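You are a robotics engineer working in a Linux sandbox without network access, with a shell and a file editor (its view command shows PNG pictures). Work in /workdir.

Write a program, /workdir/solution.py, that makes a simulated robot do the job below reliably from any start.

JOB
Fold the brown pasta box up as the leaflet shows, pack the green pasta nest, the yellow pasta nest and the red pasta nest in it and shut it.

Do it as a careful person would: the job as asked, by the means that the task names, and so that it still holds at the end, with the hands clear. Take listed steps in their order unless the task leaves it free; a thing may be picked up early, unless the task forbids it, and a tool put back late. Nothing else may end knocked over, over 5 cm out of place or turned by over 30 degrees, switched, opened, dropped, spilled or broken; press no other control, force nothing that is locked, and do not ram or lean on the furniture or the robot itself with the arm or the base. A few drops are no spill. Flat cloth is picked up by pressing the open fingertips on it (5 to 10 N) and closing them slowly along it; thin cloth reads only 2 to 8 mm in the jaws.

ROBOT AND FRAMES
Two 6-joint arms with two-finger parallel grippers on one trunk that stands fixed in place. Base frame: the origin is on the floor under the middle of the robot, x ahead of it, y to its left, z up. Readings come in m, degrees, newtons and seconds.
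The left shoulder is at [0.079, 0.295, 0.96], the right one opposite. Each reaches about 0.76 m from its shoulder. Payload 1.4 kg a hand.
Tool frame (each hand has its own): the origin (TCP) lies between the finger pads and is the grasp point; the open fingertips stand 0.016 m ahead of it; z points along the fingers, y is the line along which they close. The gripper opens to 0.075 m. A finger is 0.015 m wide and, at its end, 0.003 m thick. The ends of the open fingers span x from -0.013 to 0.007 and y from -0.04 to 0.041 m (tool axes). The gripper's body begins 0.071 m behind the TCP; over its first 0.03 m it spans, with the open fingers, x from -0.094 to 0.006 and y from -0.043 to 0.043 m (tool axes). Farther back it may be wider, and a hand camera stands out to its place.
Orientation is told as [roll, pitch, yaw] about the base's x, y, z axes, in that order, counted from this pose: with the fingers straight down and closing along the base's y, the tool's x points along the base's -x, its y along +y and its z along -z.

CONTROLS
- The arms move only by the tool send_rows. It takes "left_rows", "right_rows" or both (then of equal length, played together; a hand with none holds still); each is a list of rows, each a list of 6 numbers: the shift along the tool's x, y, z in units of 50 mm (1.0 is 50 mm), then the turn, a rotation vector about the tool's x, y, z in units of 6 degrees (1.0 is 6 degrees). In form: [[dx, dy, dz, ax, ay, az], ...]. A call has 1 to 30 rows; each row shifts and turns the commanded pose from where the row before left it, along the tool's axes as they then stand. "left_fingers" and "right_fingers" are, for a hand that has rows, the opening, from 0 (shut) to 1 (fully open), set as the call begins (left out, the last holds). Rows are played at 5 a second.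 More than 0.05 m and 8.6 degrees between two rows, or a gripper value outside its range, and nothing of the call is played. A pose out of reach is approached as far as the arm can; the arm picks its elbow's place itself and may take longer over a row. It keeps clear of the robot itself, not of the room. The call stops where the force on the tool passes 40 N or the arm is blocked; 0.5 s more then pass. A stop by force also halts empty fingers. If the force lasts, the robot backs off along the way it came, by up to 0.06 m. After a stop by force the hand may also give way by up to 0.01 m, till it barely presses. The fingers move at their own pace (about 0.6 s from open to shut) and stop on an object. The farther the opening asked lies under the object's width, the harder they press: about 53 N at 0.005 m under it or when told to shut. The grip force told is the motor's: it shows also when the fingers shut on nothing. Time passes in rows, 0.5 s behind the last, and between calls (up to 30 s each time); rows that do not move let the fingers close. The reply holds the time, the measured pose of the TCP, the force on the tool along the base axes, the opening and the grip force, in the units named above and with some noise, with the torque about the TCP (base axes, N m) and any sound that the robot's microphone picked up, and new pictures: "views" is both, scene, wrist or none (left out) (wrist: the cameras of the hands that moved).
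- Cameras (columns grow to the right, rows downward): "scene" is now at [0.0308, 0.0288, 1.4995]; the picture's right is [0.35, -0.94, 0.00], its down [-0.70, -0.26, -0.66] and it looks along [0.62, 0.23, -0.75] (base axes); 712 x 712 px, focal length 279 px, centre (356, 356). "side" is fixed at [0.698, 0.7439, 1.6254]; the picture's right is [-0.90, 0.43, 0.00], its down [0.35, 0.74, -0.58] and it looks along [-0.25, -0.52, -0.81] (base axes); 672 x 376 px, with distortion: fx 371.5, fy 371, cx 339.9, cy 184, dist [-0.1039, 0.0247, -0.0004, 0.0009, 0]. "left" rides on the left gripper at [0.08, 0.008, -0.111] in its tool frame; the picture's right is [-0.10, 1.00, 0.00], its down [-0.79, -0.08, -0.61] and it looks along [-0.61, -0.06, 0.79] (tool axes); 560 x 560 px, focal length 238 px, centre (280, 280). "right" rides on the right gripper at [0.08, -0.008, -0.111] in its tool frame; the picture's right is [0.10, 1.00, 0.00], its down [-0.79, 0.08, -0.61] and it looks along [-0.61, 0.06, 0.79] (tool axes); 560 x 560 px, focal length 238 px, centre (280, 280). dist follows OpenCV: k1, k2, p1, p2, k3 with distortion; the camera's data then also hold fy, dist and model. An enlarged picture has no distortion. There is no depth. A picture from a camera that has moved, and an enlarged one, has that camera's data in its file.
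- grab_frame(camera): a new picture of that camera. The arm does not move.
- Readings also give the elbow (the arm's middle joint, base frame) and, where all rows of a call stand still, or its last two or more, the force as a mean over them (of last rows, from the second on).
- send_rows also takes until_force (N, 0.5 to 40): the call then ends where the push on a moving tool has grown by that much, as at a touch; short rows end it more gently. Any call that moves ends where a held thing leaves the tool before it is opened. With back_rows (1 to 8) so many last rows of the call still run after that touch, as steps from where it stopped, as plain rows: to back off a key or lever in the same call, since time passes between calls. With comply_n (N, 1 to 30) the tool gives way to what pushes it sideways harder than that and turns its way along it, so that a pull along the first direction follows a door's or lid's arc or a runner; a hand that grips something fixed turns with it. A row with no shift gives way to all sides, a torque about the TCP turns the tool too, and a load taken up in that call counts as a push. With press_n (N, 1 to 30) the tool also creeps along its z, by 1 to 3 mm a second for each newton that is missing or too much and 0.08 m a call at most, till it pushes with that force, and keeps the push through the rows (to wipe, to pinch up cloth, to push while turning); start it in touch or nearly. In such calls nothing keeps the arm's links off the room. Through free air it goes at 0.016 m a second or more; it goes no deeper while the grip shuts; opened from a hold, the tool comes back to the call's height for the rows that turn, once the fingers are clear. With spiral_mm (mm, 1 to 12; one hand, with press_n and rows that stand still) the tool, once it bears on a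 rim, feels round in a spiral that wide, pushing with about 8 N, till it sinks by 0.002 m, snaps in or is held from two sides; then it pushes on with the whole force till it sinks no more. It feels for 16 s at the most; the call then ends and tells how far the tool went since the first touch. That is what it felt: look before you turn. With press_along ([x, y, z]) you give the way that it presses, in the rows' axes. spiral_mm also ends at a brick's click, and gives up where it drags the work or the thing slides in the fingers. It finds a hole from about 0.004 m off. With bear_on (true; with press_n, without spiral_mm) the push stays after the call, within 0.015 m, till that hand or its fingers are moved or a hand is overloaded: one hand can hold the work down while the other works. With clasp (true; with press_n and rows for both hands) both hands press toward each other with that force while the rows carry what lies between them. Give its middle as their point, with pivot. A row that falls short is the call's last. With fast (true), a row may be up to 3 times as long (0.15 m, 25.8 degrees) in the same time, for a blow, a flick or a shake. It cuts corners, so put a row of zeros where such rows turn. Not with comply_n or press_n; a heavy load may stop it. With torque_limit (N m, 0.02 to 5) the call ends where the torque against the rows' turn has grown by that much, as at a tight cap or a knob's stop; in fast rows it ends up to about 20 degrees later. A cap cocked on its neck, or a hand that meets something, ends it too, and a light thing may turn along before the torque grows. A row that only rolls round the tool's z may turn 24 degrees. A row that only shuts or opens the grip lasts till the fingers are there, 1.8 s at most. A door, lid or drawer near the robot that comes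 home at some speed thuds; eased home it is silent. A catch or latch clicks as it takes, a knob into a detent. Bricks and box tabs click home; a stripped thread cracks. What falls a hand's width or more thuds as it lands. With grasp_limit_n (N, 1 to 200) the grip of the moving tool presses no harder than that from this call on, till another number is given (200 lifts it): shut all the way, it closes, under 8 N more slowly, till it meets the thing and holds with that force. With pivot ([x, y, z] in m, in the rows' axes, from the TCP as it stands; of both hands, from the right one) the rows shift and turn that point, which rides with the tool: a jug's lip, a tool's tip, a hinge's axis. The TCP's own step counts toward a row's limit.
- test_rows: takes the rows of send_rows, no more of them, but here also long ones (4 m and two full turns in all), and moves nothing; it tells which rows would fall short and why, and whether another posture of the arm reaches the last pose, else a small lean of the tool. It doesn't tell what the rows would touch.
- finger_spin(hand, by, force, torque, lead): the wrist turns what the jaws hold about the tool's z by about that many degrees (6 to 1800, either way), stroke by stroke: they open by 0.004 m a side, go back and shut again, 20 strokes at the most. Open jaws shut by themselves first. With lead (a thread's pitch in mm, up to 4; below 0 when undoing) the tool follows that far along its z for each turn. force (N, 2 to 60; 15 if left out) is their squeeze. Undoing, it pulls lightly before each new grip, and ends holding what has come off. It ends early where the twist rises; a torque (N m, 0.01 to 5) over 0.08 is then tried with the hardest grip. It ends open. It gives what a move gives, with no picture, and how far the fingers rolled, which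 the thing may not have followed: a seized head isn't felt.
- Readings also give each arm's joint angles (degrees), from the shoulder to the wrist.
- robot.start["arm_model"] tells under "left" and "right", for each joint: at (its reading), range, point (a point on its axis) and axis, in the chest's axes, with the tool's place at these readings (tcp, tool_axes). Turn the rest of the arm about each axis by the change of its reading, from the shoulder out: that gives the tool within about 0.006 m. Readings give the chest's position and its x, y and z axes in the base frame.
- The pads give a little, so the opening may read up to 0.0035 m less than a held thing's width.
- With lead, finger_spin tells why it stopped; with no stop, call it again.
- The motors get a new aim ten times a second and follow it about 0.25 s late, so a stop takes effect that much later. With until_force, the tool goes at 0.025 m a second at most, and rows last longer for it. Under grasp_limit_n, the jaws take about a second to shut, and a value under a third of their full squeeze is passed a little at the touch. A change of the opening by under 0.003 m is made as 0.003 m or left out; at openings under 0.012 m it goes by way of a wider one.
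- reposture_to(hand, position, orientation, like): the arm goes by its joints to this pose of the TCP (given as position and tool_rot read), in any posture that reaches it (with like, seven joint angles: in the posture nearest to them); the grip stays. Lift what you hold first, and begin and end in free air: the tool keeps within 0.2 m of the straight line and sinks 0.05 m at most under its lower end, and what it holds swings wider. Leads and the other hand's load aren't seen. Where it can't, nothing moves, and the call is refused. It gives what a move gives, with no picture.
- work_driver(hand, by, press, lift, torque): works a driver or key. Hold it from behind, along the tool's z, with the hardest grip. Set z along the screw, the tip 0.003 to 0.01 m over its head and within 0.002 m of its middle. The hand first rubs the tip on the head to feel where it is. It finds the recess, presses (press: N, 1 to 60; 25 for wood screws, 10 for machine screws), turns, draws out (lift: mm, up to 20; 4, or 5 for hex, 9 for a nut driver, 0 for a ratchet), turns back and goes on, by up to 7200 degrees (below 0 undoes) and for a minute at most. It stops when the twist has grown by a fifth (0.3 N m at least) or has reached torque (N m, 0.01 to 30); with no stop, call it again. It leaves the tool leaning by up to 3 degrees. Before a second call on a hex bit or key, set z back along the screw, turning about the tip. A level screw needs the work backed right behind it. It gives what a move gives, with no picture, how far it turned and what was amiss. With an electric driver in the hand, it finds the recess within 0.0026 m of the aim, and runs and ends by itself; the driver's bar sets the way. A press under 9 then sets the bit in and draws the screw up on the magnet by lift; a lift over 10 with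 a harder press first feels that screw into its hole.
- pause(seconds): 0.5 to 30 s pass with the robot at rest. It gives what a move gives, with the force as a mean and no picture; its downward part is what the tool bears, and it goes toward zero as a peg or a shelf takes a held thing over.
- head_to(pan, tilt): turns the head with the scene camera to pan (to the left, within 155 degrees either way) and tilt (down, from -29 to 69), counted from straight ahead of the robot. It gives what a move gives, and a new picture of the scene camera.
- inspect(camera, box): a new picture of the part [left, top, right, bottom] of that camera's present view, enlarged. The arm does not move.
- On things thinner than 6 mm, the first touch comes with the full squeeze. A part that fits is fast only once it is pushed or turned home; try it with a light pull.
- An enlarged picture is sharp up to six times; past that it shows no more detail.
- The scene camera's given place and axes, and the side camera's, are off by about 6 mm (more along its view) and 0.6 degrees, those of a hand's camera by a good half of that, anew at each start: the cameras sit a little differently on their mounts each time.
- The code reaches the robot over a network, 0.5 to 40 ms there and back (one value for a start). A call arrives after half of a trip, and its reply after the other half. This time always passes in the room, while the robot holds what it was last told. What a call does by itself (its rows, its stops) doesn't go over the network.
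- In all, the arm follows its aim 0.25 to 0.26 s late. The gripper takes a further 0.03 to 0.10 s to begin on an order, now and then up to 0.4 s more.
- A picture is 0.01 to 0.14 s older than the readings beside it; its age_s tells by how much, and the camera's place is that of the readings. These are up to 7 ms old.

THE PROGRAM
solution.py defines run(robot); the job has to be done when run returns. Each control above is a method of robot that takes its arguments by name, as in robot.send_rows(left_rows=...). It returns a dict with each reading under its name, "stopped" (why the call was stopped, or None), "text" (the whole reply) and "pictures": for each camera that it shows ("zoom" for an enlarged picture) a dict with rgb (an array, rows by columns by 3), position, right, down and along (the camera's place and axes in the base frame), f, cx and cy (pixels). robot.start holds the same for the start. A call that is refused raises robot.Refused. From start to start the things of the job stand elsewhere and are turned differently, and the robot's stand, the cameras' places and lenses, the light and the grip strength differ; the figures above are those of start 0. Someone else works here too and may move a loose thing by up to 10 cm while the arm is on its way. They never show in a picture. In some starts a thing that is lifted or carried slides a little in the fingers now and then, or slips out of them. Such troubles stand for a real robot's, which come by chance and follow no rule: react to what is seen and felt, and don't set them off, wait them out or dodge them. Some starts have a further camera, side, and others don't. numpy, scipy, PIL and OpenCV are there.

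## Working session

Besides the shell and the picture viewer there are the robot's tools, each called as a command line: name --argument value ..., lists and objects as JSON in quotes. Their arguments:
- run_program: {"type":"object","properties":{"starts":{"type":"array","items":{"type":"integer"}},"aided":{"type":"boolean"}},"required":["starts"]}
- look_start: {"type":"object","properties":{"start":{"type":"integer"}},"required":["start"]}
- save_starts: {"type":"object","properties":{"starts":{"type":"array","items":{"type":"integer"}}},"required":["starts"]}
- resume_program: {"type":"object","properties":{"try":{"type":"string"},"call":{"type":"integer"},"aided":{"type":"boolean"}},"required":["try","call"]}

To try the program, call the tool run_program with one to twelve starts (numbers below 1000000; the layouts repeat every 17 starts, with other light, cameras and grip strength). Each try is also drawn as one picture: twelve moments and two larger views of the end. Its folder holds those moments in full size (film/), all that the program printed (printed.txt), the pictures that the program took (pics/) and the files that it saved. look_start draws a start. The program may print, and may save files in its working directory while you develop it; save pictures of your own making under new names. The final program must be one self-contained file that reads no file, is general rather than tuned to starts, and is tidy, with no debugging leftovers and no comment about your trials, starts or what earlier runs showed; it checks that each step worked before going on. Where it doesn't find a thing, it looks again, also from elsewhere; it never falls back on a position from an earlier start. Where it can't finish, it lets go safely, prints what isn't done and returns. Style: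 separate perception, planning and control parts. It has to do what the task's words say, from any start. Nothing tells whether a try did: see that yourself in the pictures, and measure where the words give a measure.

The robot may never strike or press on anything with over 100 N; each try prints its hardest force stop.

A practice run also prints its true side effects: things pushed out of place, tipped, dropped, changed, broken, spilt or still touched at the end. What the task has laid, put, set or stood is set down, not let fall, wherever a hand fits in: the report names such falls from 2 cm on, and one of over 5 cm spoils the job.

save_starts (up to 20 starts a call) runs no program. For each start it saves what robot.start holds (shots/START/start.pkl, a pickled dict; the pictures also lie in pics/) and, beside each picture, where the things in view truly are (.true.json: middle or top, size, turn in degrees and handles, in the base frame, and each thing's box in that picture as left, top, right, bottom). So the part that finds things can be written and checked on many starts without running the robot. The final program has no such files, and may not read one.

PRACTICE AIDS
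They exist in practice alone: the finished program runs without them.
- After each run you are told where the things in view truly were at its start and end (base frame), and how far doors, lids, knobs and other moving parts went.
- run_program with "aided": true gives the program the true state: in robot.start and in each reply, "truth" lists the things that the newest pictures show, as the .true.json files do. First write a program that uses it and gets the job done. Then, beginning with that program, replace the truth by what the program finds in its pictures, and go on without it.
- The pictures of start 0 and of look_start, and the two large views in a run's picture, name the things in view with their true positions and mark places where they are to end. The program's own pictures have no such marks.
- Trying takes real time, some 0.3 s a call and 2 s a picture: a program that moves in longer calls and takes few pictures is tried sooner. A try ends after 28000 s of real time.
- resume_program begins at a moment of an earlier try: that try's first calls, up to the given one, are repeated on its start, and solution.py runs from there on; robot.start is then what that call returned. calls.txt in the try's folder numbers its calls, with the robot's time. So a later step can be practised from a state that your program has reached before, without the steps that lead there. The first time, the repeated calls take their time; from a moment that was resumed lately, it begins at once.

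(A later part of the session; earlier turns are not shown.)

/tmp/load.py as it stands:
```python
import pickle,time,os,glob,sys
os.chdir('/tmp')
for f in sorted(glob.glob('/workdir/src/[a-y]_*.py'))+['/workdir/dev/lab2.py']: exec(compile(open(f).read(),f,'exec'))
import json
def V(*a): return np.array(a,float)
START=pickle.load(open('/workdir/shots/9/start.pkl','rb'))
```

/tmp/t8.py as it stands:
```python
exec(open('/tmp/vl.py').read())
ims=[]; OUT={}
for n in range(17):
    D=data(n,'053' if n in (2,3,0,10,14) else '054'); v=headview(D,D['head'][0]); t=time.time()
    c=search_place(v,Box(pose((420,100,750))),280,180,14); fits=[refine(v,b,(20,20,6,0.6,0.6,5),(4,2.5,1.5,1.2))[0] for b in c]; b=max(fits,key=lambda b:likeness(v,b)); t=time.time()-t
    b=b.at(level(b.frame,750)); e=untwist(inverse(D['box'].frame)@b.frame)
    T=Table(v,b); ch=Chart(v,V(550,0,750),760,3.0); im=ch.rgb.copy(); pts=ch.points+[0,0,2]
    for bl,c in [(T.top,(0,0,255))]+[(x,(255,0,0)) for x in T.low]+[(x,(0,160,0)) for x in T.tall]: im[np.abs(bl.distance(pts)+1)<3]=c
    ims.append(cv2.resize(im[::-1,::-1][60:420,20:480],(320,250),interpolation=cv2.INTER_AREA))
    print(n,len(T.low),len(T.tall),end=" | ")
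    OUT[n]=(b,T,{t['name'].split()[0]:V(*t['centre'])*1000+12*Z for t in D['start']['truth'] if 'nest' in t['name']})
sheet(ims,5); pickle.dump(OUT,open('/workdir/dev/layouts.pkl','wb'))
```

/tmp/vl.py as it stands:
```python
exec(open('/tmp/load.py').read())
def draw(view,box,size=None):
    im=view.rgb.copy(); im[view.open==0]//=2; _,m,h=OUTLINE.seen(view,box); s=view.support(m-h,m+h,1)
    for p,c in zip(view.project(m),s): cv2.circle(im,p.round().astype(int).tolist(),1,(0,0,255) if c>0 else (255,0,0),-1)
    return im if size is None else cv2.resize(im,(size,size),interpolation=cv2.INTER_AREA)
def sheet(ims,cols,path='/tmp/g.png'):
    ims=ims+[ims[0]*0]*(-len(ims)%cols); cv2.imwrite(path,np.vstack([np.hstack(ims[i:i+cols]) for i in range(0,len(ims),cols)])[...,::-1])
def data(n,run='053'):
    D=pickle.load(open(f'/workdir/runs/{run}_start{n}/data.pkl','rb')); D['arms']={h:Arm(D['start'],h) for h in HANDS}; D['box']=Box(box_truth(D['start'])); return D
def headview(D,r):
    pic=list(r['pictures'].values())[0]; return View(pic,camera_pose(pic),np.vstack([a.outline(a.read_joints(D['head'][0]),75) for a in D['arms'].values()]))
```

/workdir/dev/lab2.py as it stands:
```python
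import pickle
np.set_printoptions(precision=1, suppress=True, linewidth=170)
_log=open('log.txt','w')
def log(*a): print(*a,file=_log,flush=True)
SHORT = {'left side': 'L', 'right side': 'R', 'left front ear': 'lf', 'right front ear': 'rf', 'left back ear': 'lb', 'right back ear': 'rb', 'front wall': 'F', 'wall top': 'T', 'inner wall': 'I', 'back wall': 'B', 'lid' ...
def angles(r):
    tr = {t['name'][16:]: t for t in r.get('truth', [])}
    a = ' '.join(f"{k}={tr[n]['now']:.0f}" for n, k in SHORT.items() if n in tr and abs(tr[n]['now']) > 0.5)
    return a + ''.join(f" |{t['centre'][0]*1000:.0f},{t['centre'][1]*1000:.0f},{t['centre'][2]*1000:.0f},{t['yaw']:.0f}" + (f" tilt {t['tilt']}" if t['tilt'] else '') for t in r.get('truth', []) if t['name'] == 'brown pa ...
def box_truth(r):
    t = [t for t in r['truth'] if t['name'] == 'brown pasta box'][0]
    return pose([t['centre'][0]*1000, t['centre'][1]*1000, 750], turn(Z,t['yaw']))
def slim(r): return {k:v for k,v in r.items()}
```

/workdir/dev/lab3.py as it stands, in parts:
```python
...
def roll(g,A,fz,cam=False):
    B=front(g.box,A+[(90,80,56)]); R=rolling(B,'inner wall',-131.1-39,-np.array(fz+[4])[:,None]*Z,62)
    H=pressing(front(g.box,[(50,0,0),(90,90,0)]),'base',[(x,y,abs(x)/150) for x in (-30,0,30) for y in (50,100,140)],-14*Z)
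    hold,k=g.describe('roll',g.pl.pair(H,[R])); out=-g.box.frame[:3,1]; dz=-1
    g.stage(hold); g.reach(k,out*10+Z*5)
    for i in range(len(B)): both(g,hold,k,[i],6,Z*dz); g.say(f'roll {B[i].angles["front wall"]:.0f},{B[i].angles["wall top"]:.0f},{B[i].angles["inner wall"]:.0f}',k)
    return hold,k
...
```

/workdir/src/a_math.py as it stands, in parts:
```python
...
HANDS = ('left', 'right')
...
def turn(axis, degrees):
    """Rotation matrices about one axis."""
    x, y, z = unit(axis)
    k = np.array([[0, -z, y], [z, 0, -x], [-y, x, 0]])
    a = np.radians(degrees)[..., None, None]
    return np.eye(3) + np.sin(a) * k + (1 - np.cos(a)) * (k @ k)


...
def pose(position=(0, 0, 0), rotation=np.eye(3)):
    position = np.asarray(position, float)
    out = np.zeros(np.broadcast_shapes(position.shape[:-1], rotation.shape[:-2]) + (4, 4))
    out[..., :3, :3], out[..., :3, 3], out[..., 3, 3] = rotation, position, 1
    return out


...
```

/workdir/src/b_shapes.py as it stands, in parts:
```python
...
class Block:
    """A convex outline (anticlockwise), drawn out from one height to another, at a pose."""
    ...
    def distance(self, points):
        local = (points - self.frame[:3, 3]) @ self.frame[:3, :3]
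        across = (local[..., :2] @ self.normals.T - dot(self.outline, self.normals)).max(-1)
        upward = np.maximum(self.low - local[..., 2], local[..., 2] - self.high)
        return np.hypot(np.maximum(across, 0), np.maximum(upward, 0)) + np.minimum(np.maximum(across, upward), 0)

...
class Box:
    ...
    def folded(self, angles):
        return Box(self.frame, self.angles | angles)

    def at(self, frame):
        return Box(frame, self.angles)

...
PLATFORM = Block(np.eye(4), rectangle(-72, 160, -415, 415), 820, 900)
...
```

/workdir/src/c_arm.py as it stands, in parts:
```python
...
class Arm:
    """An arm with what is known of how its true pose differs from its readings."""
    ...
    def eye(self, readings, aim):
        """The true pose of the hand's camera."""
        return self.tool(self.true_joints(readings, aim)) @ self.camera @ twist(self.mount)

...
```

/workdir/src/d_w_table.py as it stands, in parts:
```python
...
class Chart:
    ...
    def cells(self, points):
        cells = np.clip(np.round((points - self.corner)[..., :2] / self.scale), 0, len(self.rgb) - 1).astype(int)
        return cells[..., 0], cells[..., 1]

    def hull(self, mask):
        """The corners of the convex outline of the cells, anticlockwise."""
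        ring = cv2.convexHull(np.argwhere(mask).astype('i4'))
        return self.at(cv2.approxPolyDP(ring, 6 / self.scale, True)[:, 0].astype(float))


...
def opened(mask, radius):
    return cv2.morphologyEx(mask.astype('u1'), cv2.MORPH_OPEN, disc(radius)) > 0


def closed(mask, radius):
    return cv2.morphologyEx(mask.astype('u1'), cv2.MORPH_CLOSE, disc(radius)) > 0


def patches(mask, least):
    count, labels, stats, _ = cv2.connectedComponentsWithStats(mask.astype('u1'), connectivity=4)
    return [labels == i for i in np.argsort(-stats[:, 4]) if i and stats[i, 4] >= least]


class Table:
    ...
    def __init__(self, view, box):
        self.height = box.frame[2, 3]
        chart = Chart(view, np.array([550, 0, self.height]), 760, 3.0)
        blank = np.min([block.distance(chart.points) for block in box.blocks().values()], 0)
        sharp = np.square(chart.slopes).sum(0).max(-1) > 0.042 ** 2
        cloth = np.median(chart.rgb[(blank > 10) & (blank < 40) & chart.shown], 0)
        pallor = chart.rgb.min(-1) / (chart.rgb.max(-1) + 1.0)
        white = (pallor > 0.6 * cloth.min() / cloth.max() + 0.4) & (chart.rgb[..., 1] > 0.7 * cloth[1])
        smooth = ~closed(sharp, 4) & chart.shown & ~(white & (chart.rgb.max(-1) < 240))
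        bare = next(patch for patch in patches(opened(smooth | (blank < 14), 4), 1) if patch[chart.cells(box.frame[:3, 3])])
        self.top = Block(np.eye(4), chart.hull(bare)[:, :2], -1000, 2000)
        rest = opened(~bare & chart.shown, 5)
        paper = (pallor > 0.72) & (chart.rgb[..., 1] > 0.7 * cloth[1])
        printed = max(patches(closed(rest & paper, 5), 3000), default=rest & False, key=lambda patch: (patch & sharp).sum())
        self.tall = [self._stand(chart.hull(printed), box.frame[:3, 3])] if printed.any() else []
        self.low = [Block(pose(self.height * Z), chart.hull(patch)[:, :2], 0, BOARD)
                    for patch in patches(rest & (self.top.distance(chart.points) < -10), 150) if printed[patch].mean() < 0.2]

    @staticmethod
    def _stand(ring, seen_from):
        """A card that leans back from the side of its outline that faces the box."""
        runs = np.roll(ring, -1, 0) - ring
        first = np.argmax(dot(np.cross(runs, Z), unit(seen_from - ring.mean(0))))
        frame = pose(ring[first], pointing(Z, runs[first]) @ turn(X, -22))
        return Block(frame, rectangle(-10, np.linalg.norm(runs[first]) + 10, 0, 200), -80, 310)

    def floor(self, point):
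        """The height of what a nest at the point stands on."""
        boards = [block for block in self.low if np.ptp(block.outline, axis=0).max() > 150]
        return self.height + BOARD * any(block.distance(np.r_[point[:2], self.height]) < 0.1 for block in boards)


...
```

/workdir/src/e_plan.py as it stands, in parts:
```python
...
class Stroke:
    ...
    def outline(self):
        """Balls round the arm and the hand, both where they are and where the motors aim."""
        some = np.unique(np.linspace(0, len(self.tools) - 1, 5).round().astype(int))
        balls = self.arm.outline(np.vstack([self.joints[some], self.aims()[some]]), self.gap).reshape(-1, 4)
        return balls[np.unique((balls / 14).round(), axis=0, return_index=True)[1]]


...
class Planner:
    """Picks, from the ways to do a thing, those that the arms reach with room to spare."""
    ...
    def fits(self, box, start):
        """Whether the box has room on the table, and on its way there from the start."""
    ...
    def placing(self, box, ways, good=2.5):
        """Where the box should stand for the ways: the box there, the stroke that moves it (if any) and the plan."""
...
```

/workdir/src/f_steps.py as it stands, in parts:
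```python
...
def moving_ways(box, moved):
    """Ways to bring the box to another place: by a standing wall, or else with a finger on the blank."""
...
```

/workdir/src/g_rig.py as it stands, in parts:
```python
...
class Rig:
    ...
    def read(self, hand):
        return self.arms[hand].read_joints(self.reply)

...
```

View /tmp/g.png

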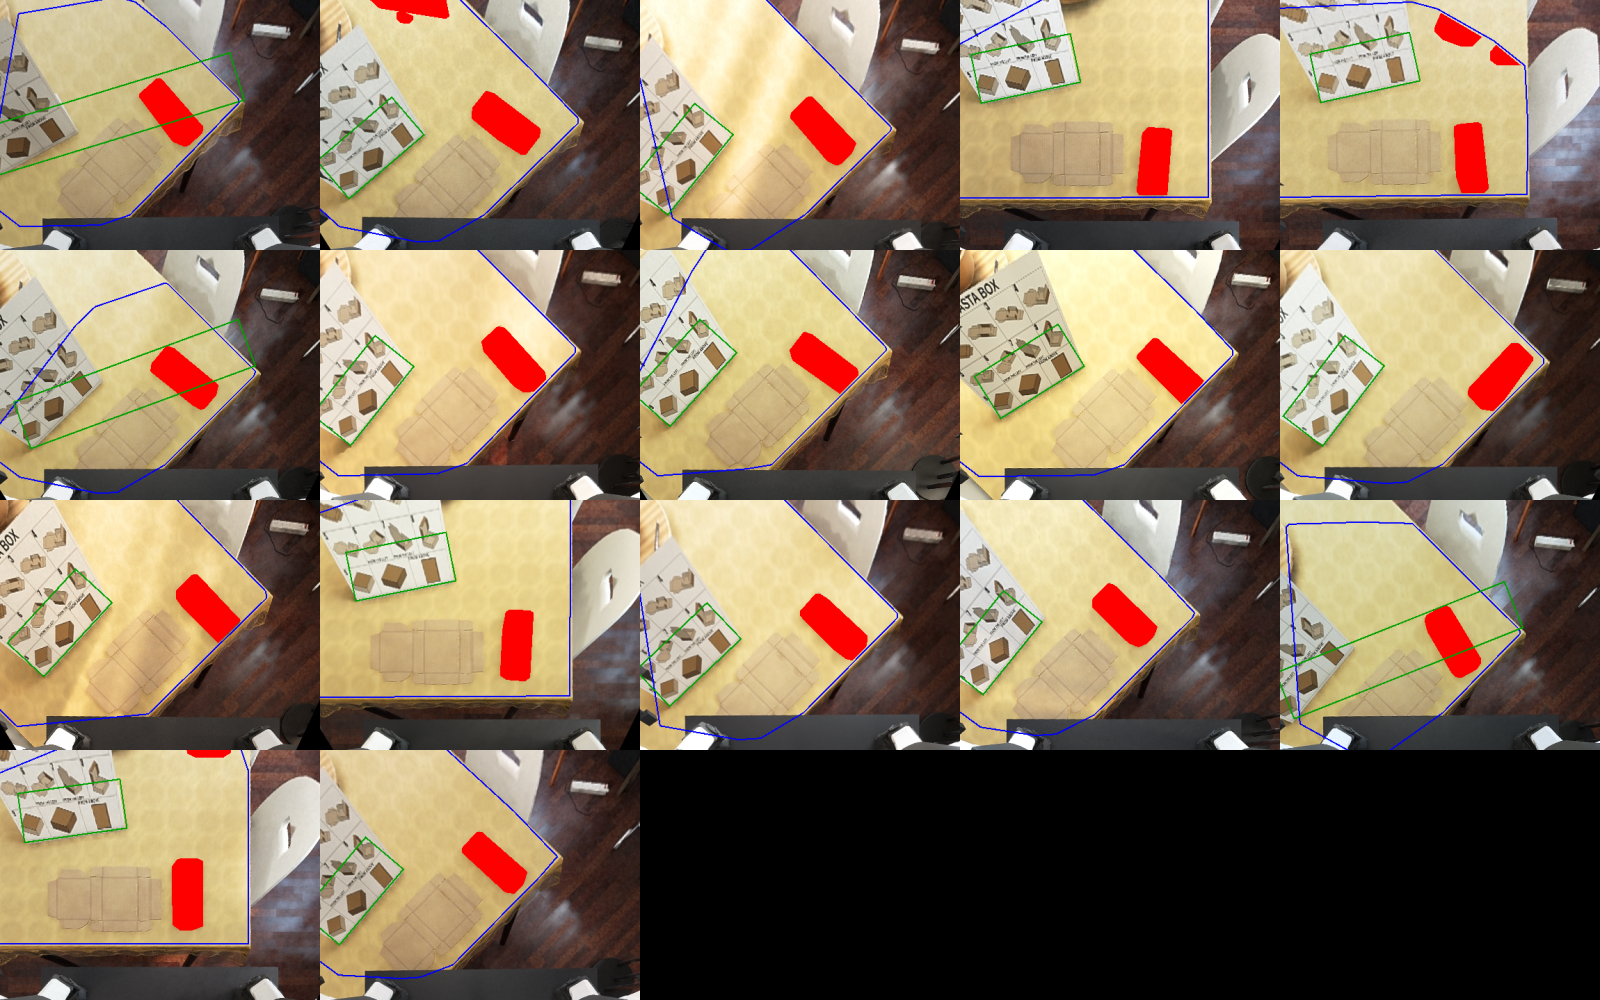

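```bash
cd /workdir; python - <<'E'
s=open('src/d_w_table.py').read()
old=s[s.index("        white = (pallor"):s.index("        self.tall =")]
new='''        light = chart.rgb[..., 1] > 0.7 * cloth[1]
        pale = light & (pallor > 0.6 * cloth.min() / cloth.max() + 0.4) & (chart.rgb.max(-1) < 240)
        smooth, bare = (next(patch for patch in patches(opened(~closed(sharp, 4) & chart.shown & mask | (blank < 14), 4), 1)
                             if patch[chart.cells(box.frame[:3, 3])]) for mask in (True, ~pale))
        self.top = Block(np.eye(4), chart.hull(bare)[:, :2], -1000, 2000)
        rest = opened(~smooth & chart.shown, 5)
        printed = max(patches(closed(rest & light & (pallor > 0.72), 5), 3000), default=rest & False, key=lambda patch: (patch & sharp).sum())
'''
s=s.replace(old,new)
open('src/d_w_table.py','w').write(s)
E
time python /tmp/t8.py
```

```text
0 1 1 | 1 1 1 | 2 3 1 | 3 1 1 | 4 1 1 | 5 1 1 | 6 1 1 | 7 1 1 | 8 1 1 | 9 1 1 | 10 1 1 | 11 1 1 | 12 1 1 | 13 2 1 | 14 1 1 | 15 1 1 | 16 1 1 | 
real	0m59.092s
user	1m1.894s
sys	0m1.097s
```

View /tmp/g.png

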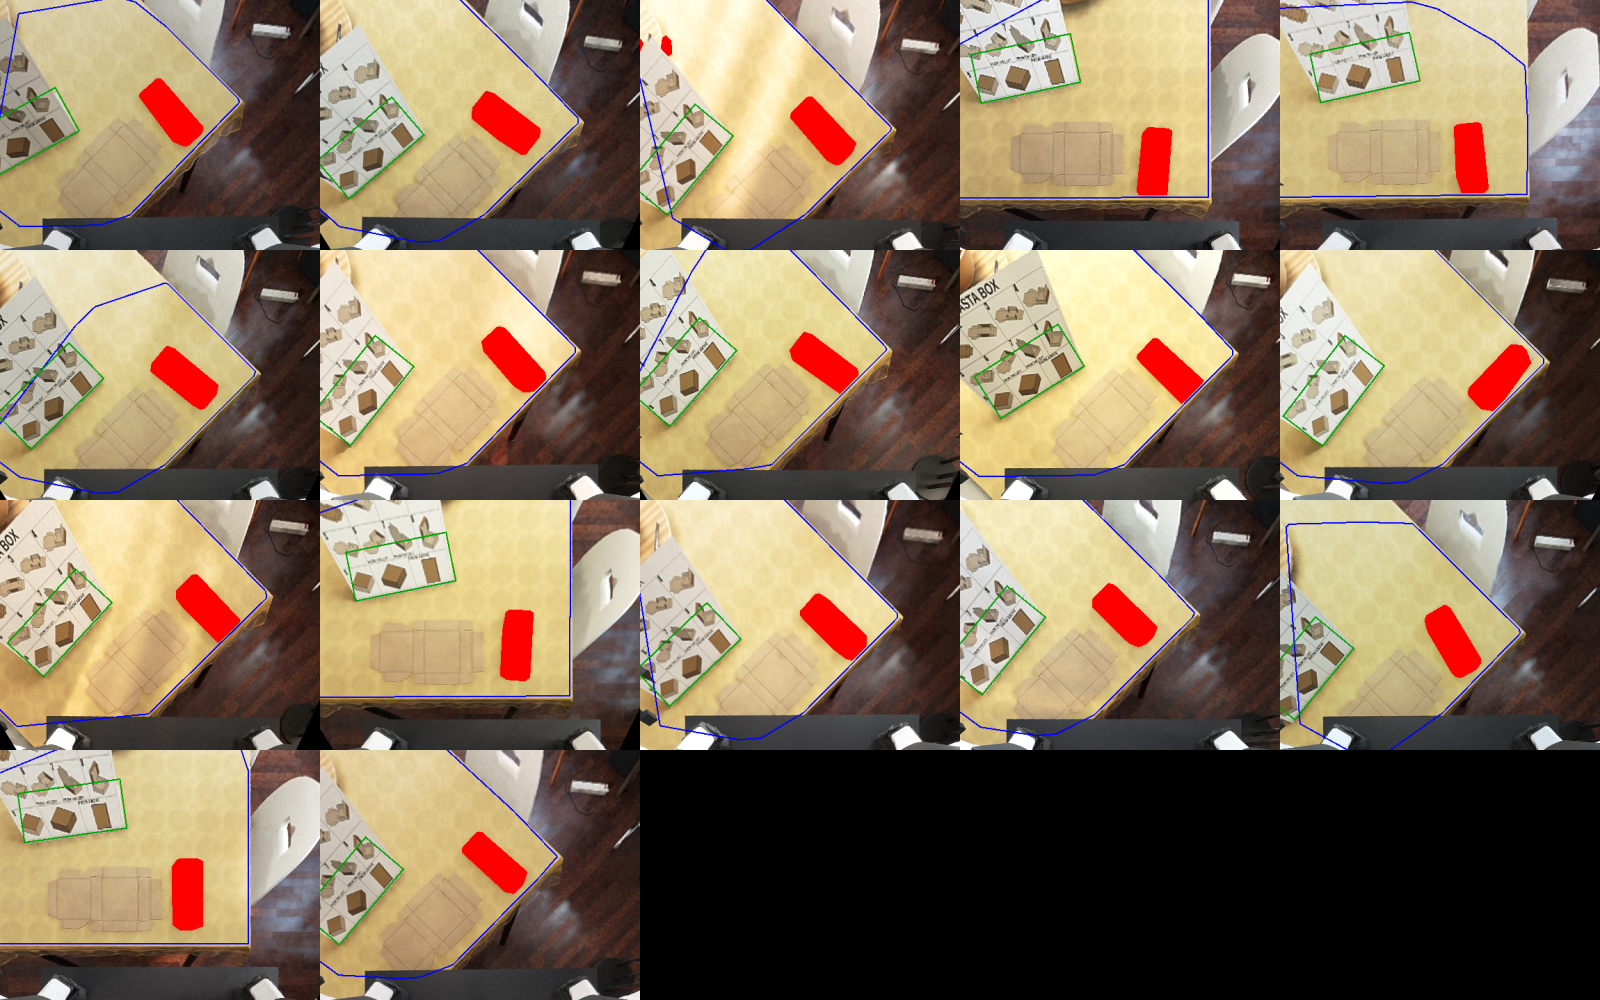

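```bash
cd /workdir
cat > /tmp/t9.py <<'E'
exec(open('/tmp/load.py').read())
L=pickle.load(open('/workdir/dev/layouts.pkl','rb'))
def start(n): return pickle.load(open(f'/workdir/shots/{n}/start.pkl','rb'))
P=functools.partial
def steps():
    return [('L',P(side_ways,name='left side',top=140)),('R',P(side_ways,name='right side',top=140)),
     ('lf',P(ear_ways,name='left front ear',top=152)),('rf',P(ear_ways,name='right front ear',top=152)),('lb',P(ear_ways,name='left back ear',top=160)),('rb',P(ear_ways,name='right back ear',top=160)),
     ('F',front_ways),('roll',roll_ways),('click',click_ways),('P0',P(flap_ways,top=112)),('B0',P(back_ways,lay=True)),('lw',P(wing_ways,name='left wing',top=157)),('rw',P(wing_ways,name='right wing',top=157)),
     ('P',P(flap_ways,top=112)),('B',P(back_ways,lay=False)),('shut',shutting_ways)]
def yaw(f): return np.degrees(np.arctan2(f[1,0],f[0,0]))
if __name__=='__main__':
  for n in map(int,sys.argv[1:]):
    box,T,nests=L[n]; S=start(n); arms={h:Arm(S,h) for h in HANDS}; pl=Planner(arms,T,[p-24*Z for p in nests.values()])
    out=[f'{n}: {box.frame[0,3]:.0f},{box.frame[1,3]:.0f},{yaw(box.frame):.0f}']
    for tag,ways in steps():
        t=time.time(); r=pl.placing(box,ways); t=time.time()-t
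        if r is None: out.append(f'{tag} NONE ({t:.0f}s)'); break
        box,move,plan=r
        out.append(f"{tag}{'['+move.manner+f' {box.frame[0,3]:.0f},{box.frame[1,3]:.0f},{yaw(box.frame):.0f}]' if move else ''} {plan[-1].hand[0]}{sum(k.cost for k in plan):.1f} ({t:.0f}s)")
        for k in plan: box=box.folded(k.after)
    print(' | '.join(out),flush=True)
E
(timeout 550 python /tmp/t9.py 9 3 > /tmp/a.txt 2>&1 &  timeout 550 python /tmp/t9.py 2 0 > /tmp/b.txt 2>&1; wait); cat /tmp/a.txt /tmp/b.txt | cut -c1-900
```

```text
9: 398,72,45 | L r0.3 (2s) | R l0.2 (0s) | lf r0.2 (2s) | rf[lug 398,112,45] l2.4 (1s) | lb l1.5 (0s) | rb l0.8 (0s) | F r0.6 (0s) | roll r0.2 (0s) | click l0.0 (0s) | P0 l1.1 (0s) | B0[lug 478,112,45] l1.0 (0s) | lw r1.2 (1s) | rw l1.1 (0s) | P l0.6 (0s) | B l0.7 (0s) | shut r1.5 (0s)
3: 465,171,-0 | L r0.8 (1s) | R[lug 425,171,-0] l1.0 (1s) | lf r0.7 (1s) | rf r2.4 (0s) | lb l0.3 (0s) | rb l0.3 (0s) | F r0.4 (0s) | roll r0.4 (0s) | click l0.0 (0s) | P0[lug 425,131,-0] l1.2 (1s) | B0 l0.5 (0s) | lw[lug 425,51,-0] r2.5 (4s) | rw l1.1 (0s) | P l0.6 (0s) | B l0.3 (0s) | shut r0.1 (0s)
2: 318,140,44 | L r1.5 (2s) | R l0.2 (0s) | lf r0.2 (2s) | rf l0.4 (0s) | lb[lug 398,140,44] l1.2 (1s) | rb l0.8 (0s) | F r0.6 (0s) | roll r0.4 (0s) | click l0.0 (0s) | P0 l1.3 (0s) | B0[lug 358,220,44] l1.6 (1s) | lw[lug 478,100,44] r1.1 (12s) | rw l1.2 (1s) | P l0.5 (0s) | B l0.6 (0s) | shut r1.4 (0s)
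0: 429,181,46 | L r0.6 (1s) | R l0.4 (0s) | lf r0.4 (1s) | rf NONE (4s)
```

```bash
cd /workdir; (timeout 550 python /tmp/t9.py 1 4 5 6 7 8 > /tmp/a.txt 2>&1 &  timeout 550 python /tmp/t9.py 10 11 12 13 14 15 16 > /tmp/b.txt 2>&1; wait); cat /tmp/a.txt /tmp/b.txt | sed 's/ ([0-4]s)//g' | cut -c1-600
```

```text
1: 356,104,44 | L r0.7 | R l0.2 | lf r0.2 | rf l0.5 | lb[lug 396,104,44] l1.7 | rb l0.8 | F r0.6 | roll r0.2 | click l0.0 | P0 l1.1 | B0[lug 436,64,44] l1.8 | lw r3.2 | rw l0.7 | P l0.7 | B l0.8 | shut[lug 476,64,44] r1.1
4: 470,181,1 | L r1.0 | R[lug 430,181,1] l1.0 | lf r0.7 | rf[lug 430,141,1] r1.6 | lb l0.3 | rb l0.3 | F r0.3 | roll r0.2 | click l0.0 | P0 l1.7 | B0 l0.5 | lw[lug 430,61,1] r2.7 (8s) | rw l1.2 | P l0.7 | B l0.2 | shut r0.1
5: 353,107,45 | L r0.7 | R l0.2 | lf r0.2 | rf l0.5 | lb[lug 393,107,45] l2.0 | rb l0.8 | F r0.5 | roll r0.2 | click l0.0 | P0 l1.1 | B0[lug 473,107,45] l1.2 | lw r1.3 | rw l1.2 | P l0.5 | B l0.7 | shut r1.7
6: 438,108,46 | L r0.2 | R l0.3 | lf r0.2 | rf NONE
7: 456,147,45 | L r0.6 | R l0.4 | lf r0.4 | rf[lug 416,187,30] l2.5 | lb[lug 456,187,30] l1.1 | rb l0.6 | F r0.9 | roll r0.6 | click l0.0 | P0 l1.3 | B0 l1.1 | lw[lug 496,107,30] r2.1 (6s) | rw l0.7 | P l0.6 | B l0.4 | shut r0.8
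8: 430,35,45 | L r0.3 | R l0.3 | lf r0.2 | rf[lug 350,115,0] r0.4 | lb l0.7 | rb l0.3 | F r0.1 | roll r0.0 | click l0.0 | P0 l0.7 | B0 l0.4 | lw[lug 390,35,0] l1.1 | rw l1.2 | P l0.3 | B l0.3 | shut r0.2
10: 470,61,45 | L r0.4 | R l0.7 | lf r0.2 | rf NONE
11: 471,170,0 | L r0.8 | R[lug 431,170,0] l1.1 | lf r0.8 | rf[lug 431,130,0] r1.2 | lb l0.3 | rb l0.3 | F r0.3 | roll r0.2 | click l0.0 | P0 l1.2 | B0 l0.5 | lw[lug 431,50,0] r2.5 | rw l1.2 | P l0.6 | B l0.3 | shut r0.1
12: 369,103,45 | L r0.4 | R l0.2 | lf r0.2 | rf l0.6 | lb[lug 409,103,45] l1.1 | rb l0.8 | F r0.8 | roll r0.4 | click l0.0 | P0 l1.1 | B0[lug 489,103,45] l0.7 | lw r1.0 | rw[lug 449,103,45] l1.3 | P l0.6 | B l0.9 | shut[lug 489,103,45] r1.3
13: 389,202,45 | L r0.4 | R l0.2 | lf r0.3 | rf l0.7 | lb[lug 429,202,45] l0.9 | rb l0.6 | F r1.1 | roll r0.6 | click l0.0 | P0 l1.2 | B0 l2.1 | lw[lug 469,122,45] r1.7 (8s) | rw l0.5 | P l0.8 | B l0.7 | shut r2.0
14: 296,179,46 | L r3.1 | R l0.3 | lf r0.2 | rf l0.5 | lb[lug 416,219,46] l1.5 | rb l1.5 | F r1.1 | roll r0.6 | click l0.0 | P0 l1.4 | B0[lug 376,259,46] l0.9 | lw[lug 496,179,61] r1.7 (18s) | rw l1.0 | P l1.1 | B[lug 496,179,46] l1.0 | shut[lug 496,179,31] r1.8
15: 480,178,0 | L r1.0 | R[lug 440,178,0] l1.2 | lf r0.8 | rf[lug 440,178,-15] r0.8 | lb l0.3 | rb l1.5 | F r0.5 | roll r0.6 | click l0.0 | P0[lug 440,98,-15] l2.2 | B0 l0.6 | lw[lug 440,58,0] r2.5 | rw l1.5 | P l0.7 | B l0.3 | shut r0.1
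16: 420,181,46 | L r0.5 | R l0.2 | lf r0.3 | rf[lug 420,221,46] l1.3 | lb l1.3 | rb l0.7 | F r1.2 | roll r0.7 | click l0.0 | P0 l1.2 | B0 l0.9 | lw[lug 500,141,46] r1.3 (9s) | rw l0.6 | P l0.6 | B l0.8 | shut[lug 500,101,46] r1.3
```

```bash
cd /workdir; cat > /tmp/t10.py <<'E'
exec(open('/tmp/t9.py').read().split("if __name__")[0])
for n in (6,10,0):
    box,T,nests=L[n]; S=start(n); arms={h:Arm(S,h) for h in HANDS}; pl=Planner(arms,T,[p-24*Z for p in nests.values()])
    box=box.folded({'left side':79,'right side':79,'left front ear':88}); ways=steps()[3][1]
    rim=box.rim(); print(n,'room',[round(b.distance(rim).min()) for b in pl.low+T.tall+[PLATFORM]],-T.top.distance(rim[rim[:,2]<762]).max(),-T.top.distance(box.rim(['base'])).max())
    for a in (0,-15,-30):
      for dx in range(40,-161,-40):
        s=''
        for dy in range(160,-161,-40):
            m=box.at(pose((dx,dy,0))@box.frame@pose(rotation=turn(Z,a))); f=pl.fits(m,box)
            p=f and pl.plan(m,ways); s+=' .  ' if not f else ' x  ' if not p else f'{sum(k.cost for k in p):3.1f}'+('+' if any(map(pl.single,moving_ways(box,m))) else '-')
        print(a,dx,s)
E
python /tmp/t10.py | grep -v '^[-0-9]* [-0-9]*  \(\.   \)\{8\}\.  $'
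```

```text
6 room [69, 118, 114, 115, 99, 70] 11.079000306207092 104.59062528087387
0 40  .   .   x   x   x   x   .   .   .  
0 0  .   x   x   x   x   .   .   .   .  
-15 40  .   .   .   .   x   .   .   .   .  
-15 0  .   .   .   x   x   x   .   .   .  
10 room [66, 115, 100, 101, 109, 82] 13.391939598547168 103.2652831698928
0 40  .   .   x   x   x   .   .   .   .  
0 0  .   x   x   x   x   x   .   .   .  
-15 40  .   .   .   .   x   .   .   .   .  
-15 0  .   .   .   x   x   x   .   .   .  
-15 -40  .   .   x   x   x   .   .   .   .  
-30 0  .   .   .   .   x   .   .   .   .  
0 room [47, 97, 96, 109, 96, 70] 7.921934151755465 102.3407458993999
0 40  .   .   x   x   x   .   .   .   .  
0 0  .   x   x   x   x   .   .   .   .  
-15 40  .   .   .   x   x   .   .   .   .  
-15 0  .   x   x   x   x   x   .   .   .  
-30 0  .   .   .   .   x   .   .   .   .  
-30 -40  .   .   x   x   .   .   .   .   .  
```

```bash
cd /workdir; python - <<'E'
s=open('src/d_w_table.py').read()
s=s.replace('''        self.top = Block(np.eye(4), chart.hull(bare)[:, :2], -1000, 2000)
''','''        self.top = self._open_ended(chart, chart.hull(bare))
''')
s=s.replace('''    @staticmethod
    def _stand(''','''    @staticmethod
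    def _open_ended(chart, ring):
        """The outline without those of its sides behind which the view is blocked."""
        top = Block(np.eye(4), ring[:, :2], -1000, 2000)
        beyond = np.linspace(ring, np.roll(ring, -1, 0), 9) + 25 * np.c_[top.normals, np.zeros(len(ring))]
        seen = chart.shown[chart.cells(beyond)].mean(0) > 0.7
        top.outline, top.normals = top.outline[seen], top.normals[seen]
        return top

    @staticmethod
    def _stand(''')
open('src/d_w_table.py','w').write(s)
E
python /tmp/t8.py; (timeout 450 python /tmp/t9.py 0 6 > /tmp/a.txt 2>&1 &  timeout 450 python /tmp/t9.py 10 7 > /tmp/b.txt 2>&1; wait); cat /tmp/a.txt /tmp/b.txt | sed 's/ ([0-4]s)//g' | cut -c1-600
```

```text
0 1 1 | 1 1 1 | 2 3 1 | 3 1 1 | 4 1 1 | 5 1 1 | 6 1 1 | 7 1 1 | 8 1 1 | 9 1 1 | 10 1 1 | 11 1 1 | 12 1 1 | 13 2 1 | 14 1 1 | 15 1 1 | 16 1 1 | 0: 429,181,46 | L r0.6 | R l0.4 | lf r0.4 | rf[lug 389,181,46] l0.7 | lb[lug 429,181,46] l0.8 | rb l0.7 | F r1.0 | roll r0.6 | click l0.0 | P0 l1.2 | B0 l2.1 | lw[lug 469,141,46] r2.0 (6s) | rw l0.6 | P l0.7 | B l0.8 | shut r2.1
6: 438,108,46 | L r0.2 | R l0.3 | lf r0.2 | rf[lug 398,148,46] l1.0 | lb l1.3 | rb l0.8 | F r0.7 | roll r0.4 | click l0.0 | P0 l1.1 | B0[lug 478,148,46] l1.2 | lw r1.6 | rw l1.0 | P l0.7 | B l0.9 | shut r1.7
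10: 470,61,45 | L r0.4 | R l0.7 | lf r0.2 | rf[lug 390,101,45] l1.3 | lb l2.9 | rb l0.8 | F r0.5 | roll r0.2 | click l0.0 | P0 l1.3 | B0[lug 470,101,45] l0.7 | lw r1.4 | rw l0.5 | P l0.5 | B l0.7 | shut r1.8
7: 456,147,45 | L r0.6 | R l0.4 | lf r0.4 | rf[lug 416,187,45] l1.1 | lb l1.0 | rb l0.6 | F r1.0 | roll r0.6 | click l0.0 | P0 l1.2 | B0 l1.5 | lw[lug 456,107,45] r2.2 (6s) | rw l0.4 | P l0.7 | B l0.9 | shut[lug 496,107,45] r1.3
```

View /tmp/g.png

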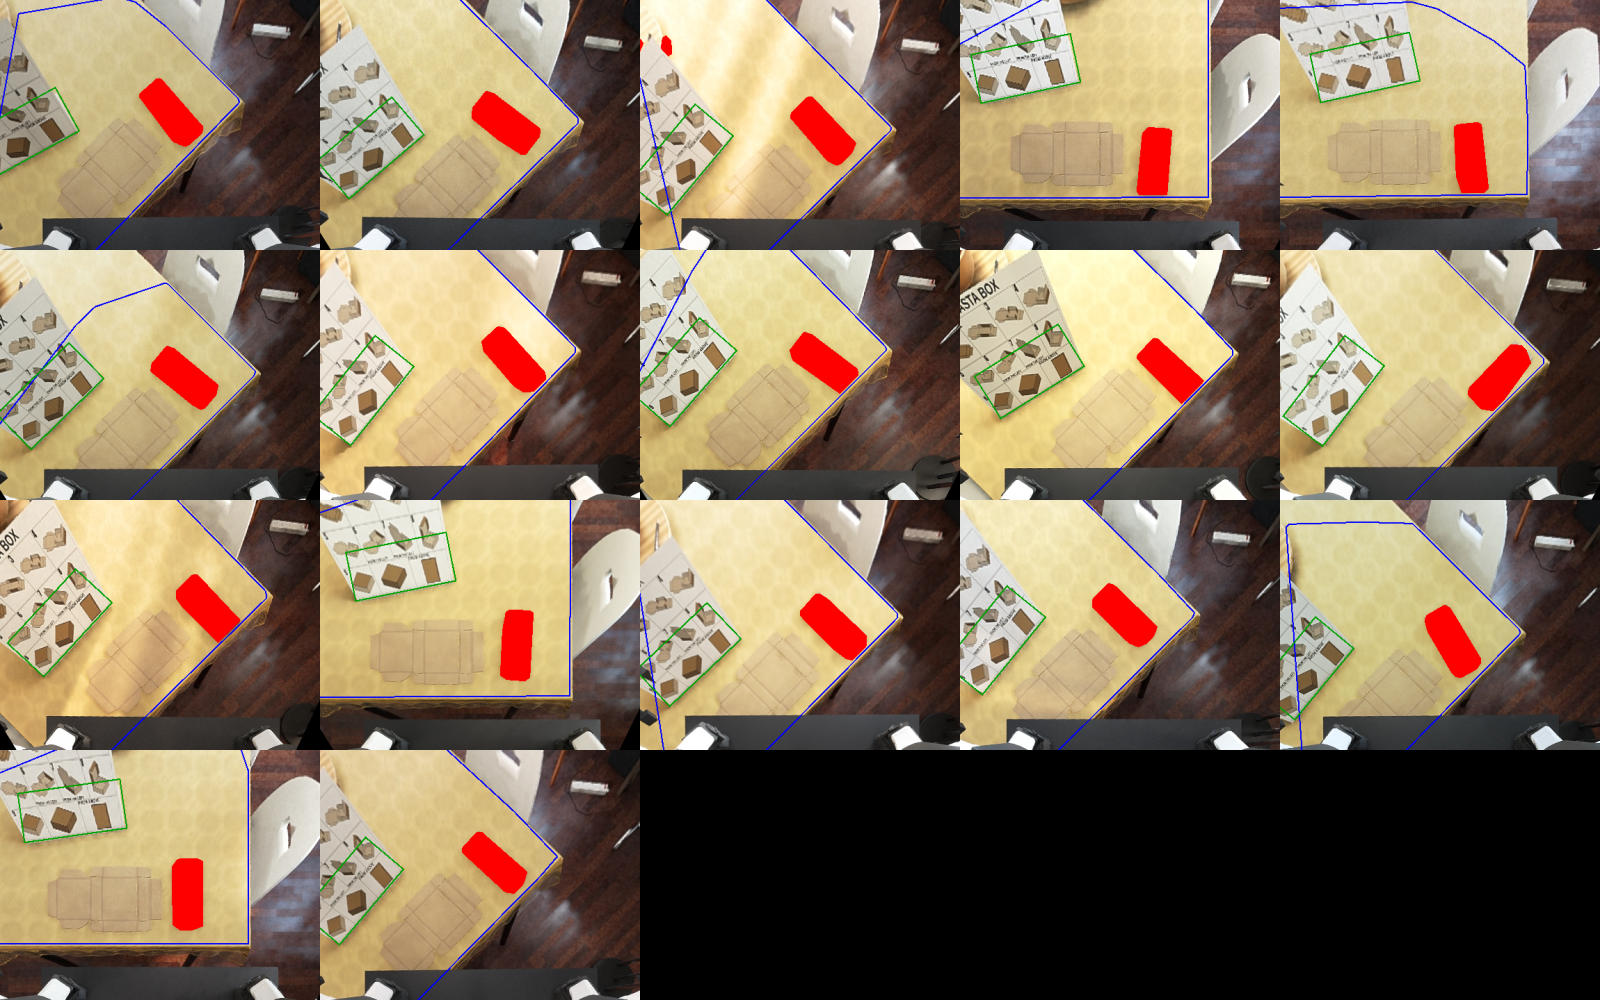

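```bash
cd /workdir; ls -ld --time-style=full-iso runs/053* runs/054* | awk '{print $7,$9}' | cut -c1-9,19-; ls runs/053_start2; cat runs/053_start2/calls.txt | head -12 | cut -c1-200; cat dev/collect.py dev/dry.py; python - <<'E'
exec(open('/tmp/vl.py').read())
D=data(2)
for r in D['head']:
    for k,p in r['pictures'].items(): print(k,{a:(b if a!='rgb' else b.shape) for a,b in p.items()})
print(D['head'][0].keys()); print(D['head'][0]['text'][:1500])
E
```

```text
03:51:41. runs/053_start0
03:52:12. runs/053_start10
03:51:30. runs/053_start14
03:51:37. runs/053_start2
03:51:42. runs/053_start3
04:08:01. runs/054_start1
04:06:48. runs/054_start11
04:07:26. runs/054_start12
04:06:46. runs/054_start13
04:06:47. runs/054_start15
04:07:57. runs/054_start16
04:07:21. runs/054_start4
04:06:50. runs/054_start5
04:07:25. runs/054_start6
04:07:25. runs/054_start7
04:08:02. runs/054_start8
04:07:56. runs/054_start9
calls.txt
data.pkl
film
film.png
log.txt
pics
printed.txt
solution.py
1 2.6 s send_rows
2 4.8 s send_rows
3 5.8 s head_to
4 5.9 s inspect
5 5.9 s inspect
6 5.9 s inspect
7 11.6 s send_rows
8 11.6 s grab_frame
9 13.3 s send_rows
10 13.3 s grab_frame
11 14.9 s send_rows
12 14.9 s grab_frame
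def run(robot):
    g=Lab.__new__(Lab); Rig.__init__(g,robot,robot.start); g.rec=[]; g.looked=True; g.pl=Planner(g.arms,750); g.box=Box(box_truth(robot.start)); g.track=lambda *a,**k:None
    g.pl.things=[Block(g.box.frame@pose((255,0,0),turn(Y,12)),rectangle(0,150,-100,450),0,280)]
    out={'start':{k:v for k,v in robot.start.items() if k!='pictures'}|{'pictures':{h:{k:v for k,v in robot.start['pictures'][h].items() if k!='rgb'} for h in HANDS}},'views':[],'head':[]}
    g.park()
    r=robot.head_to(pan=3,tilt=56); pic=r['pictures']['scene']; out['head'].append(r)
    for p,half in (((0,60,0),330),((0,-330,0),200),((0,-50,0),560)):
        c=place(inverse(camera_pose(pic)),place(g.box.frame,p)); u,v=pic['f']*c[:2]/c[2]+[pic['cx'],pic['cy']]; half=half*pic['f']/c[2]
        u,v=np.clip([u,v],half,711-half); out['head'].append(robot.inspect(camera='scene',box=[int(u-half),int(v-half),int(u+half),int(v+half)]))
    for h in HANDS:
        o=other(h)
        for q in g.pl.lookouts(h,g.box,12,g.arms[o].outline(g.joints(o),75)):
            g.travel(h,q,75); out['views'].append((h,g.aims[h],robot.grab_frame(camera=h)))
        g.park(h)
    out['head'].append(robot.inspect(camera='scene',box=[150,150,600,600]))
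    pickle.dump(out,open('data.pkl','wb'))
import os,sys; os.chdir('/tmp')
exec(compile(open('/workdir/solution.py').read(),'solution.py','exec'))
DRY=True
class Fake:
    def __init__(s):
        s.start=dict(START); s.r=dict(START,stopped=None,text=''); s.a={h:Arm(START,h) for h in HANDS}; s.T={h:s.a[h].read_pose(START) for h in HANDS}
    def out(s,dt):
        s.r=dict(s.r,t=s.r['t']+dt)
        for h,T in s.T.items(): s.r[h+'_position']=T[:3,3]/1000; s.r[h+'_tool_rot']=Rotation.from_matrix(T[:3,:3]*[-1,1,-1]).as_euler('xyz',degrees=True)
        return s.r
    def reposture_to(s,hand,position,orientation,like): s.T[hand]=s.a[hand].read_pose({hand+'_position':position,hand+'_tool_rot':orientation}); return s.out(1)
    def send_rows(s,**k):
        for h in HANDS:
            for r in k.get(h+'_rows',[]): s.T[h]=s.T[h]@twist(np.array(r)*np.r_[[50]*3,[np.radians(6)]*3]); n=len(k[h+'_rows'])
            if h+'_fingers' in k: s.r[h+'_finger_gap']=k[h+'_fingers']*0.075
        return s.out(0.5+0.2*n)
    def head_to(s,**k): return dict(s.out(1),pictures=START['pictures'])
    def inspect(s,**k): return s.out(0)
    grab_frame=inspect
    def pause(s,seconds): return s.out(seconds)
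f=Fake()
if len(sys.argv)>1:
    for h in HANDS: f.T[h]=f.a[h].chain.forward(Arm.REST)
    f.start=f.out(0)
try: run(f)
finally: print('dry t',f.r['t']); os.system("grep -a NEAR /tmp/log.txt | head -20; echo last: $(tail -1 /tmp/log.txt | cut -c1-100)")
scene {'position': array([0. , 0. , 1.5]), 'right': array([ 0.1, -1. ,  0. ]), 'down': array([-0.8, -0. , -0.6]), 'along': array([ 0.6,  0. , -0.8]), 'f': 314.4, 'cx': 356.0, 'cy': 356.0, 'age_s': 0.101, 'rgb': (712, 712, 3)}
zoom {'position': array([0. , 0. , 1.5]), 'right': array([ 0.1, -1. ,  0. ]), 'down': array([-0.8, -0. , -0.6]), 'along': array([ 0.6,  0. , -0.8]), 'f': 817.0, 'cx': 535.3, 'cy': 144.2, 'age_s': 0.107, 'rgb': (712, 712, 3)}
zoom {'position': array([0. , 0. , 1.5]), 'right': array([ 0.1, -1. ,  0. ]), 'down': array([-0.8, -0. , -0.6]), 'along': array([ 0.6,  0. , -0.8]), 'f': 1610.5, 'cx': 138.3, 'cy': 389.3, 'age_s': 0.081, 'rgb': (712, 712, 3)}
zoom {'position': array([0. , 0. , 1.5]), 'right': array([ 0.1, -1. ,  0. ]), 'down': array([-0.8, -0. , -0.6]), 'along': array([ 0.6,  0. , -0.8]), 'f': 508.8, 'cx': 409.4, 'cy': 270.2, 'age_s': 0.111, 'rgb': (712, 712, 3)}
zoom {'position': array([0. , 0. , 1.5]), 'right': array([ 0.1, -1. ,  0. ]), 'down': array([-0.8, -0. , -0.6]), 'along': array([ 0.6,  0. , -0.8]), 'f': 497.5, 'cx': 325.9, 'cy': 325.9, 'age_s': 0.093, 'rgb': (712, 712, 3)}
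dict_keys(['stopped', 'text', 't', 'left_position', 'left_tool_rot', 'left_contact_force', 'left_torque', 'left_finger_gap', 'left_grip_force', 'left_joint angles', 'left_elbow', 'right_position', 'right_tool_rot', 'right_contact_force', 'right_torque', 'right_finger_gap', 'right_grip_force', 'right_joint angles', 'right_elbow', 'chest position', 'chest axes', 'head pan, tilt', 'truth', 'pictures'])
t: 5.8
left_position: [0.1844, 0.4455, 1.0643]
left_tool_rot: [0.1, -27.8, 50.3]
left_contact_force: [1.0, 1.0, 1.4]
left_torque: [-0.01, 0.05, 0.05]
left_finger_gap: 0.075
left_grip_force: 0.0
left_joint angles: [-49.1, -29.5, 0.0, 108.0, 73.7, 90.6, 1.1]
left_elbow: [-0.0119, 0.2171, 1.1902]
right_position: [0.1813, -0.4463, 1.0661]
right_tool_rot: [-0.7, -28.6, -49.6]
right_contact_force: [1.8, -1.4, 0.9]
right_torque: [-0.05, 0.02, -0.02]
right_finger_gap: 0.075
right_grip_force: 0.0
right_joint angles: [-49.8, -30.3, 0.0, 108.2, 73.5, 90.6, -0.2]
right_elbow: [-0.0129, -0.2141, 1.1881]
chest position: [0.0, -0.0, 0.9598]
chest axes: [[1.0, 0.0, 0.0], [0.0, 1.0, 0.0], [0.0, 0.0, 1.0]]
head pan, tilt: [3.0, 56.0]
```

```bash
cd /workdir; cat dev/e11.py dev/e12.py dev/e13.py dev/e22.py; cat /tmp/why.py; grep -h "" runs/029_start9/log.txt | cut -c1-150 | head -50
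```

```text
KN={'left side':78,'right side':79,'left front ear':82,'right front ear':80,'left back ear':85,'right back ear':82,'front wall':55,'wall top':50,'inner wall':5}
def run(robot):
    g=Lab(robot,KN); g.box=g.box.at(pose((402,99,750),turn(Z,46))); g.sync()
    try:
        A=[(55,50,5),(72,50,5),(86,52,5),(90,58,6),(90,68,8),(90,78,10),(90,86,14),(89,70,10),(89,86,14),(88,70,10),(88,86,14),(88,82,28),(89,80,42)]
        hold,k=roll(g,A,[0,0,1,2,3,3,4,3,4,3,4,6,6]); h=k.hand
        if g.pt(h,k.spot)[2]<33 or DRY:
            jaws(g,h,36); g.say('jaws',k)
            both(g,hold,k,[len(A)],6,-7*Z,0); g.say('down',k)
            jaws(g,h,20); g.say('jaws',k)
            jaws(g,h,0,15,5); g.say('squeeze15',k)
            jaws(g,h,0,30,5); g.say('squeeze30',k)
            g.look(cam='side',half=50)
            jaws(g,h,30,rest=2); g.say('open',k)
        g.track({'front wall':90,'wall top':90,'inner wall':90}); g.shift(k.hand,70*Z); g.shift(hold.hand,12*Z)
        g.park()
    except Trouble as e: log('TROUBLE',e)
    g.look(); g.state(); g.save()
def run(robot):
    g=Lab(robot); h='right'; k=Spot(h); a=g.arms[h]
    try:
        g.sync(0)
        jaws(g,h,28); g.say('28',k)
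        T=g.tool(h); low=foremost(T[None,:3,:3],-Z)[0]*[1,0,1]; k.spot=low; p=g.pt(h,low)
        to=place(g.box.frame,(p[0],-64,2.6)); q=a.solve(pose(to-place(T,low))@T)
        g.go({h:a.aim(q,-6*Z,low)},SLOW); g.say('down',k)
        for lim in (10,20,30,45):
            jaws(g,h,0,lim,6); g.say(f'squeeze{lim} {g.reply["right_grip_force"]}',k)
            if g.box.angles['inner wall']+g.box.angles['wall top']>178: break
        g.look(cam='side',half=50)
        jaws(g,h,30,rest=2); g.say('open',k)
        g.shift(k.hand,70*Z); g.say('up',k); g.shift('left',12*Z)
        g.park()
    except Trouble as e: log('TROUBLE',e)
    g.look(); g.state(); g.save()
def run(robot):
    g=Lab(robot,TRAY); g.box=g.box.at(pose((402,99,750),turn(Z,46))); g.sync()
    try:
        C=pressing([g.box],'base',[(0,-73,0)],-25*Z); C.tools[...,2,3]+=50; C.touched=list(PANELS)
        k=g.describe('top',[g.pl.single(C)])[0]
        g.reach(k,10*Z)
        for l in (0.2,0.5,1): g.go({k.hand:k.aims(l)},SLOW,rest=2); g.say('top',k)
        g.shift(k.hand,20*Z); g.say('off',k)
        slide(g,(500,20))
        back(g)
    except Trouble as e: log('TROUBLE',e)
    g.look((0,130,0),90); g.state(); g.save()
KN=TRAY|{'left back ear':96,'right back ear':97,'flap':53,'left wing':95,'right wing':90,'back wall':43,'lid':7}
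def run(robot):
    g=Lab(robot,KN); g.box=g.box.at(pose((504,19,750),turn(Z,45))); g.sync(); g.look((0,130,0),90)
    try:
        g.park()
        t,k=shut2(g); y=g.box.frame[:3,1]
        for f in (10,20): g.go({k.hand:k.arm.aim(k.joints[-1],-f*Z,k.spot)},SLOW,rest=3); g.say('press',k)
        g.look((0,0,30),70); g.park(t.hand)
        g.reply=robot.pause(seconds=5); g.shift(k.hand,80*Z+40*y); g.look((0,0,30),70); g.say('off',k); g.reply=robot.pause(seconds=20); g.say('off',k)
    except Trouble as e: log('TROUBLE',e)
    g.save()
def why(g,C,hand):
    a=g.arms[hand]; q=a.solve(C.tools); m=a.chain.margin(q); ok=(m.min(1)>4)&np.isfinite(C.dislike)
    print(hand,'margin ok',ok.sum(),'of',len(ok),'best per step',m.max(0).round())
    if not ok.any(): return
    i=np.flatnonzero(ok); room=g.pl.room(a,q[i],C.gap); br=np.array([g.pl.box_room(C.tools[i,s],C.gap,C.boxes[s],C.touched) for s in range(q.shape[1])]).T
    j=np.argmax(np.minimum(room.min(1)-12,br.min(1)-1.5)); print(' room',room[j].round(),'\n box',br[j].round(),'\n margin',m[i[j]].round())
28 r p=4.8,-61.9,21.7 F=-0,-0,-1/1 g=27 L=90 R=90 lf=90 rf=90 lb=84 rb=82 F=89 T=97 I=46 |402,99,751,46
down r p=-0.1,-62.7,2.8 F=-0,-0,-6/5 g=27 L=90 R=90 lf=90 rf=90 lb=84 rb=82 F=90 T=97 I=60 |402,99,751,46
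squeeze10 6.4 r p=-0.2,-62.5,2.1 F=-1,-0,-5/7 g=25 L=90 R=90 lf=90 rf=90 lb=84 rb=82 F=89 T=96 I=63 |402,99,751,46
squeeze20 16.3 r p=-0.1,-62.6,2.1 F=-1,-0,-5/7 g=23 L=89 R=90 lf=90 rf=90 lb=84 rb=82 F=89 T=91 I=71 |402,99,751,46
squeeze30 19.8 r p=0.3,-68.3,2.6 F=-0,1,-6/8 g=11 L=88 R=88 lf=90 rf=90 lb=84 rb=82 F=90 T=70 I=108 |402,99,751,46
squeeze45 39.9 r p=-0.0,-70.1,1.9 F=-1,2,-5/6 g=9 L=88 R=88 lf=90 rf=90 lb=84 rb=82 F=90 T=73 I=107 |402,99,752,46
open r p=-4.7,-66.5,-1.7 F=-1,1,-3/2 g=30 L=88 R=88 lf=90 rf=90 lb=84 rb=82 F=90 T=76 I=103 |402,99,751,46
up r p=-5.0,-68.1,64.0 F=-0,0,3/-2 g=30 L=89 R=89 lf=90 rf=90 lb=84 rb=82 F=90 T=77 I=102 |402,99,751,46
STATE 505.1 {'front wall': 90, 'wall top': 78, 'inner wall': 102, 'right side': 89, 'right front ear': 90, 'right back ear': 82, 'left side': 89, 'lef
```

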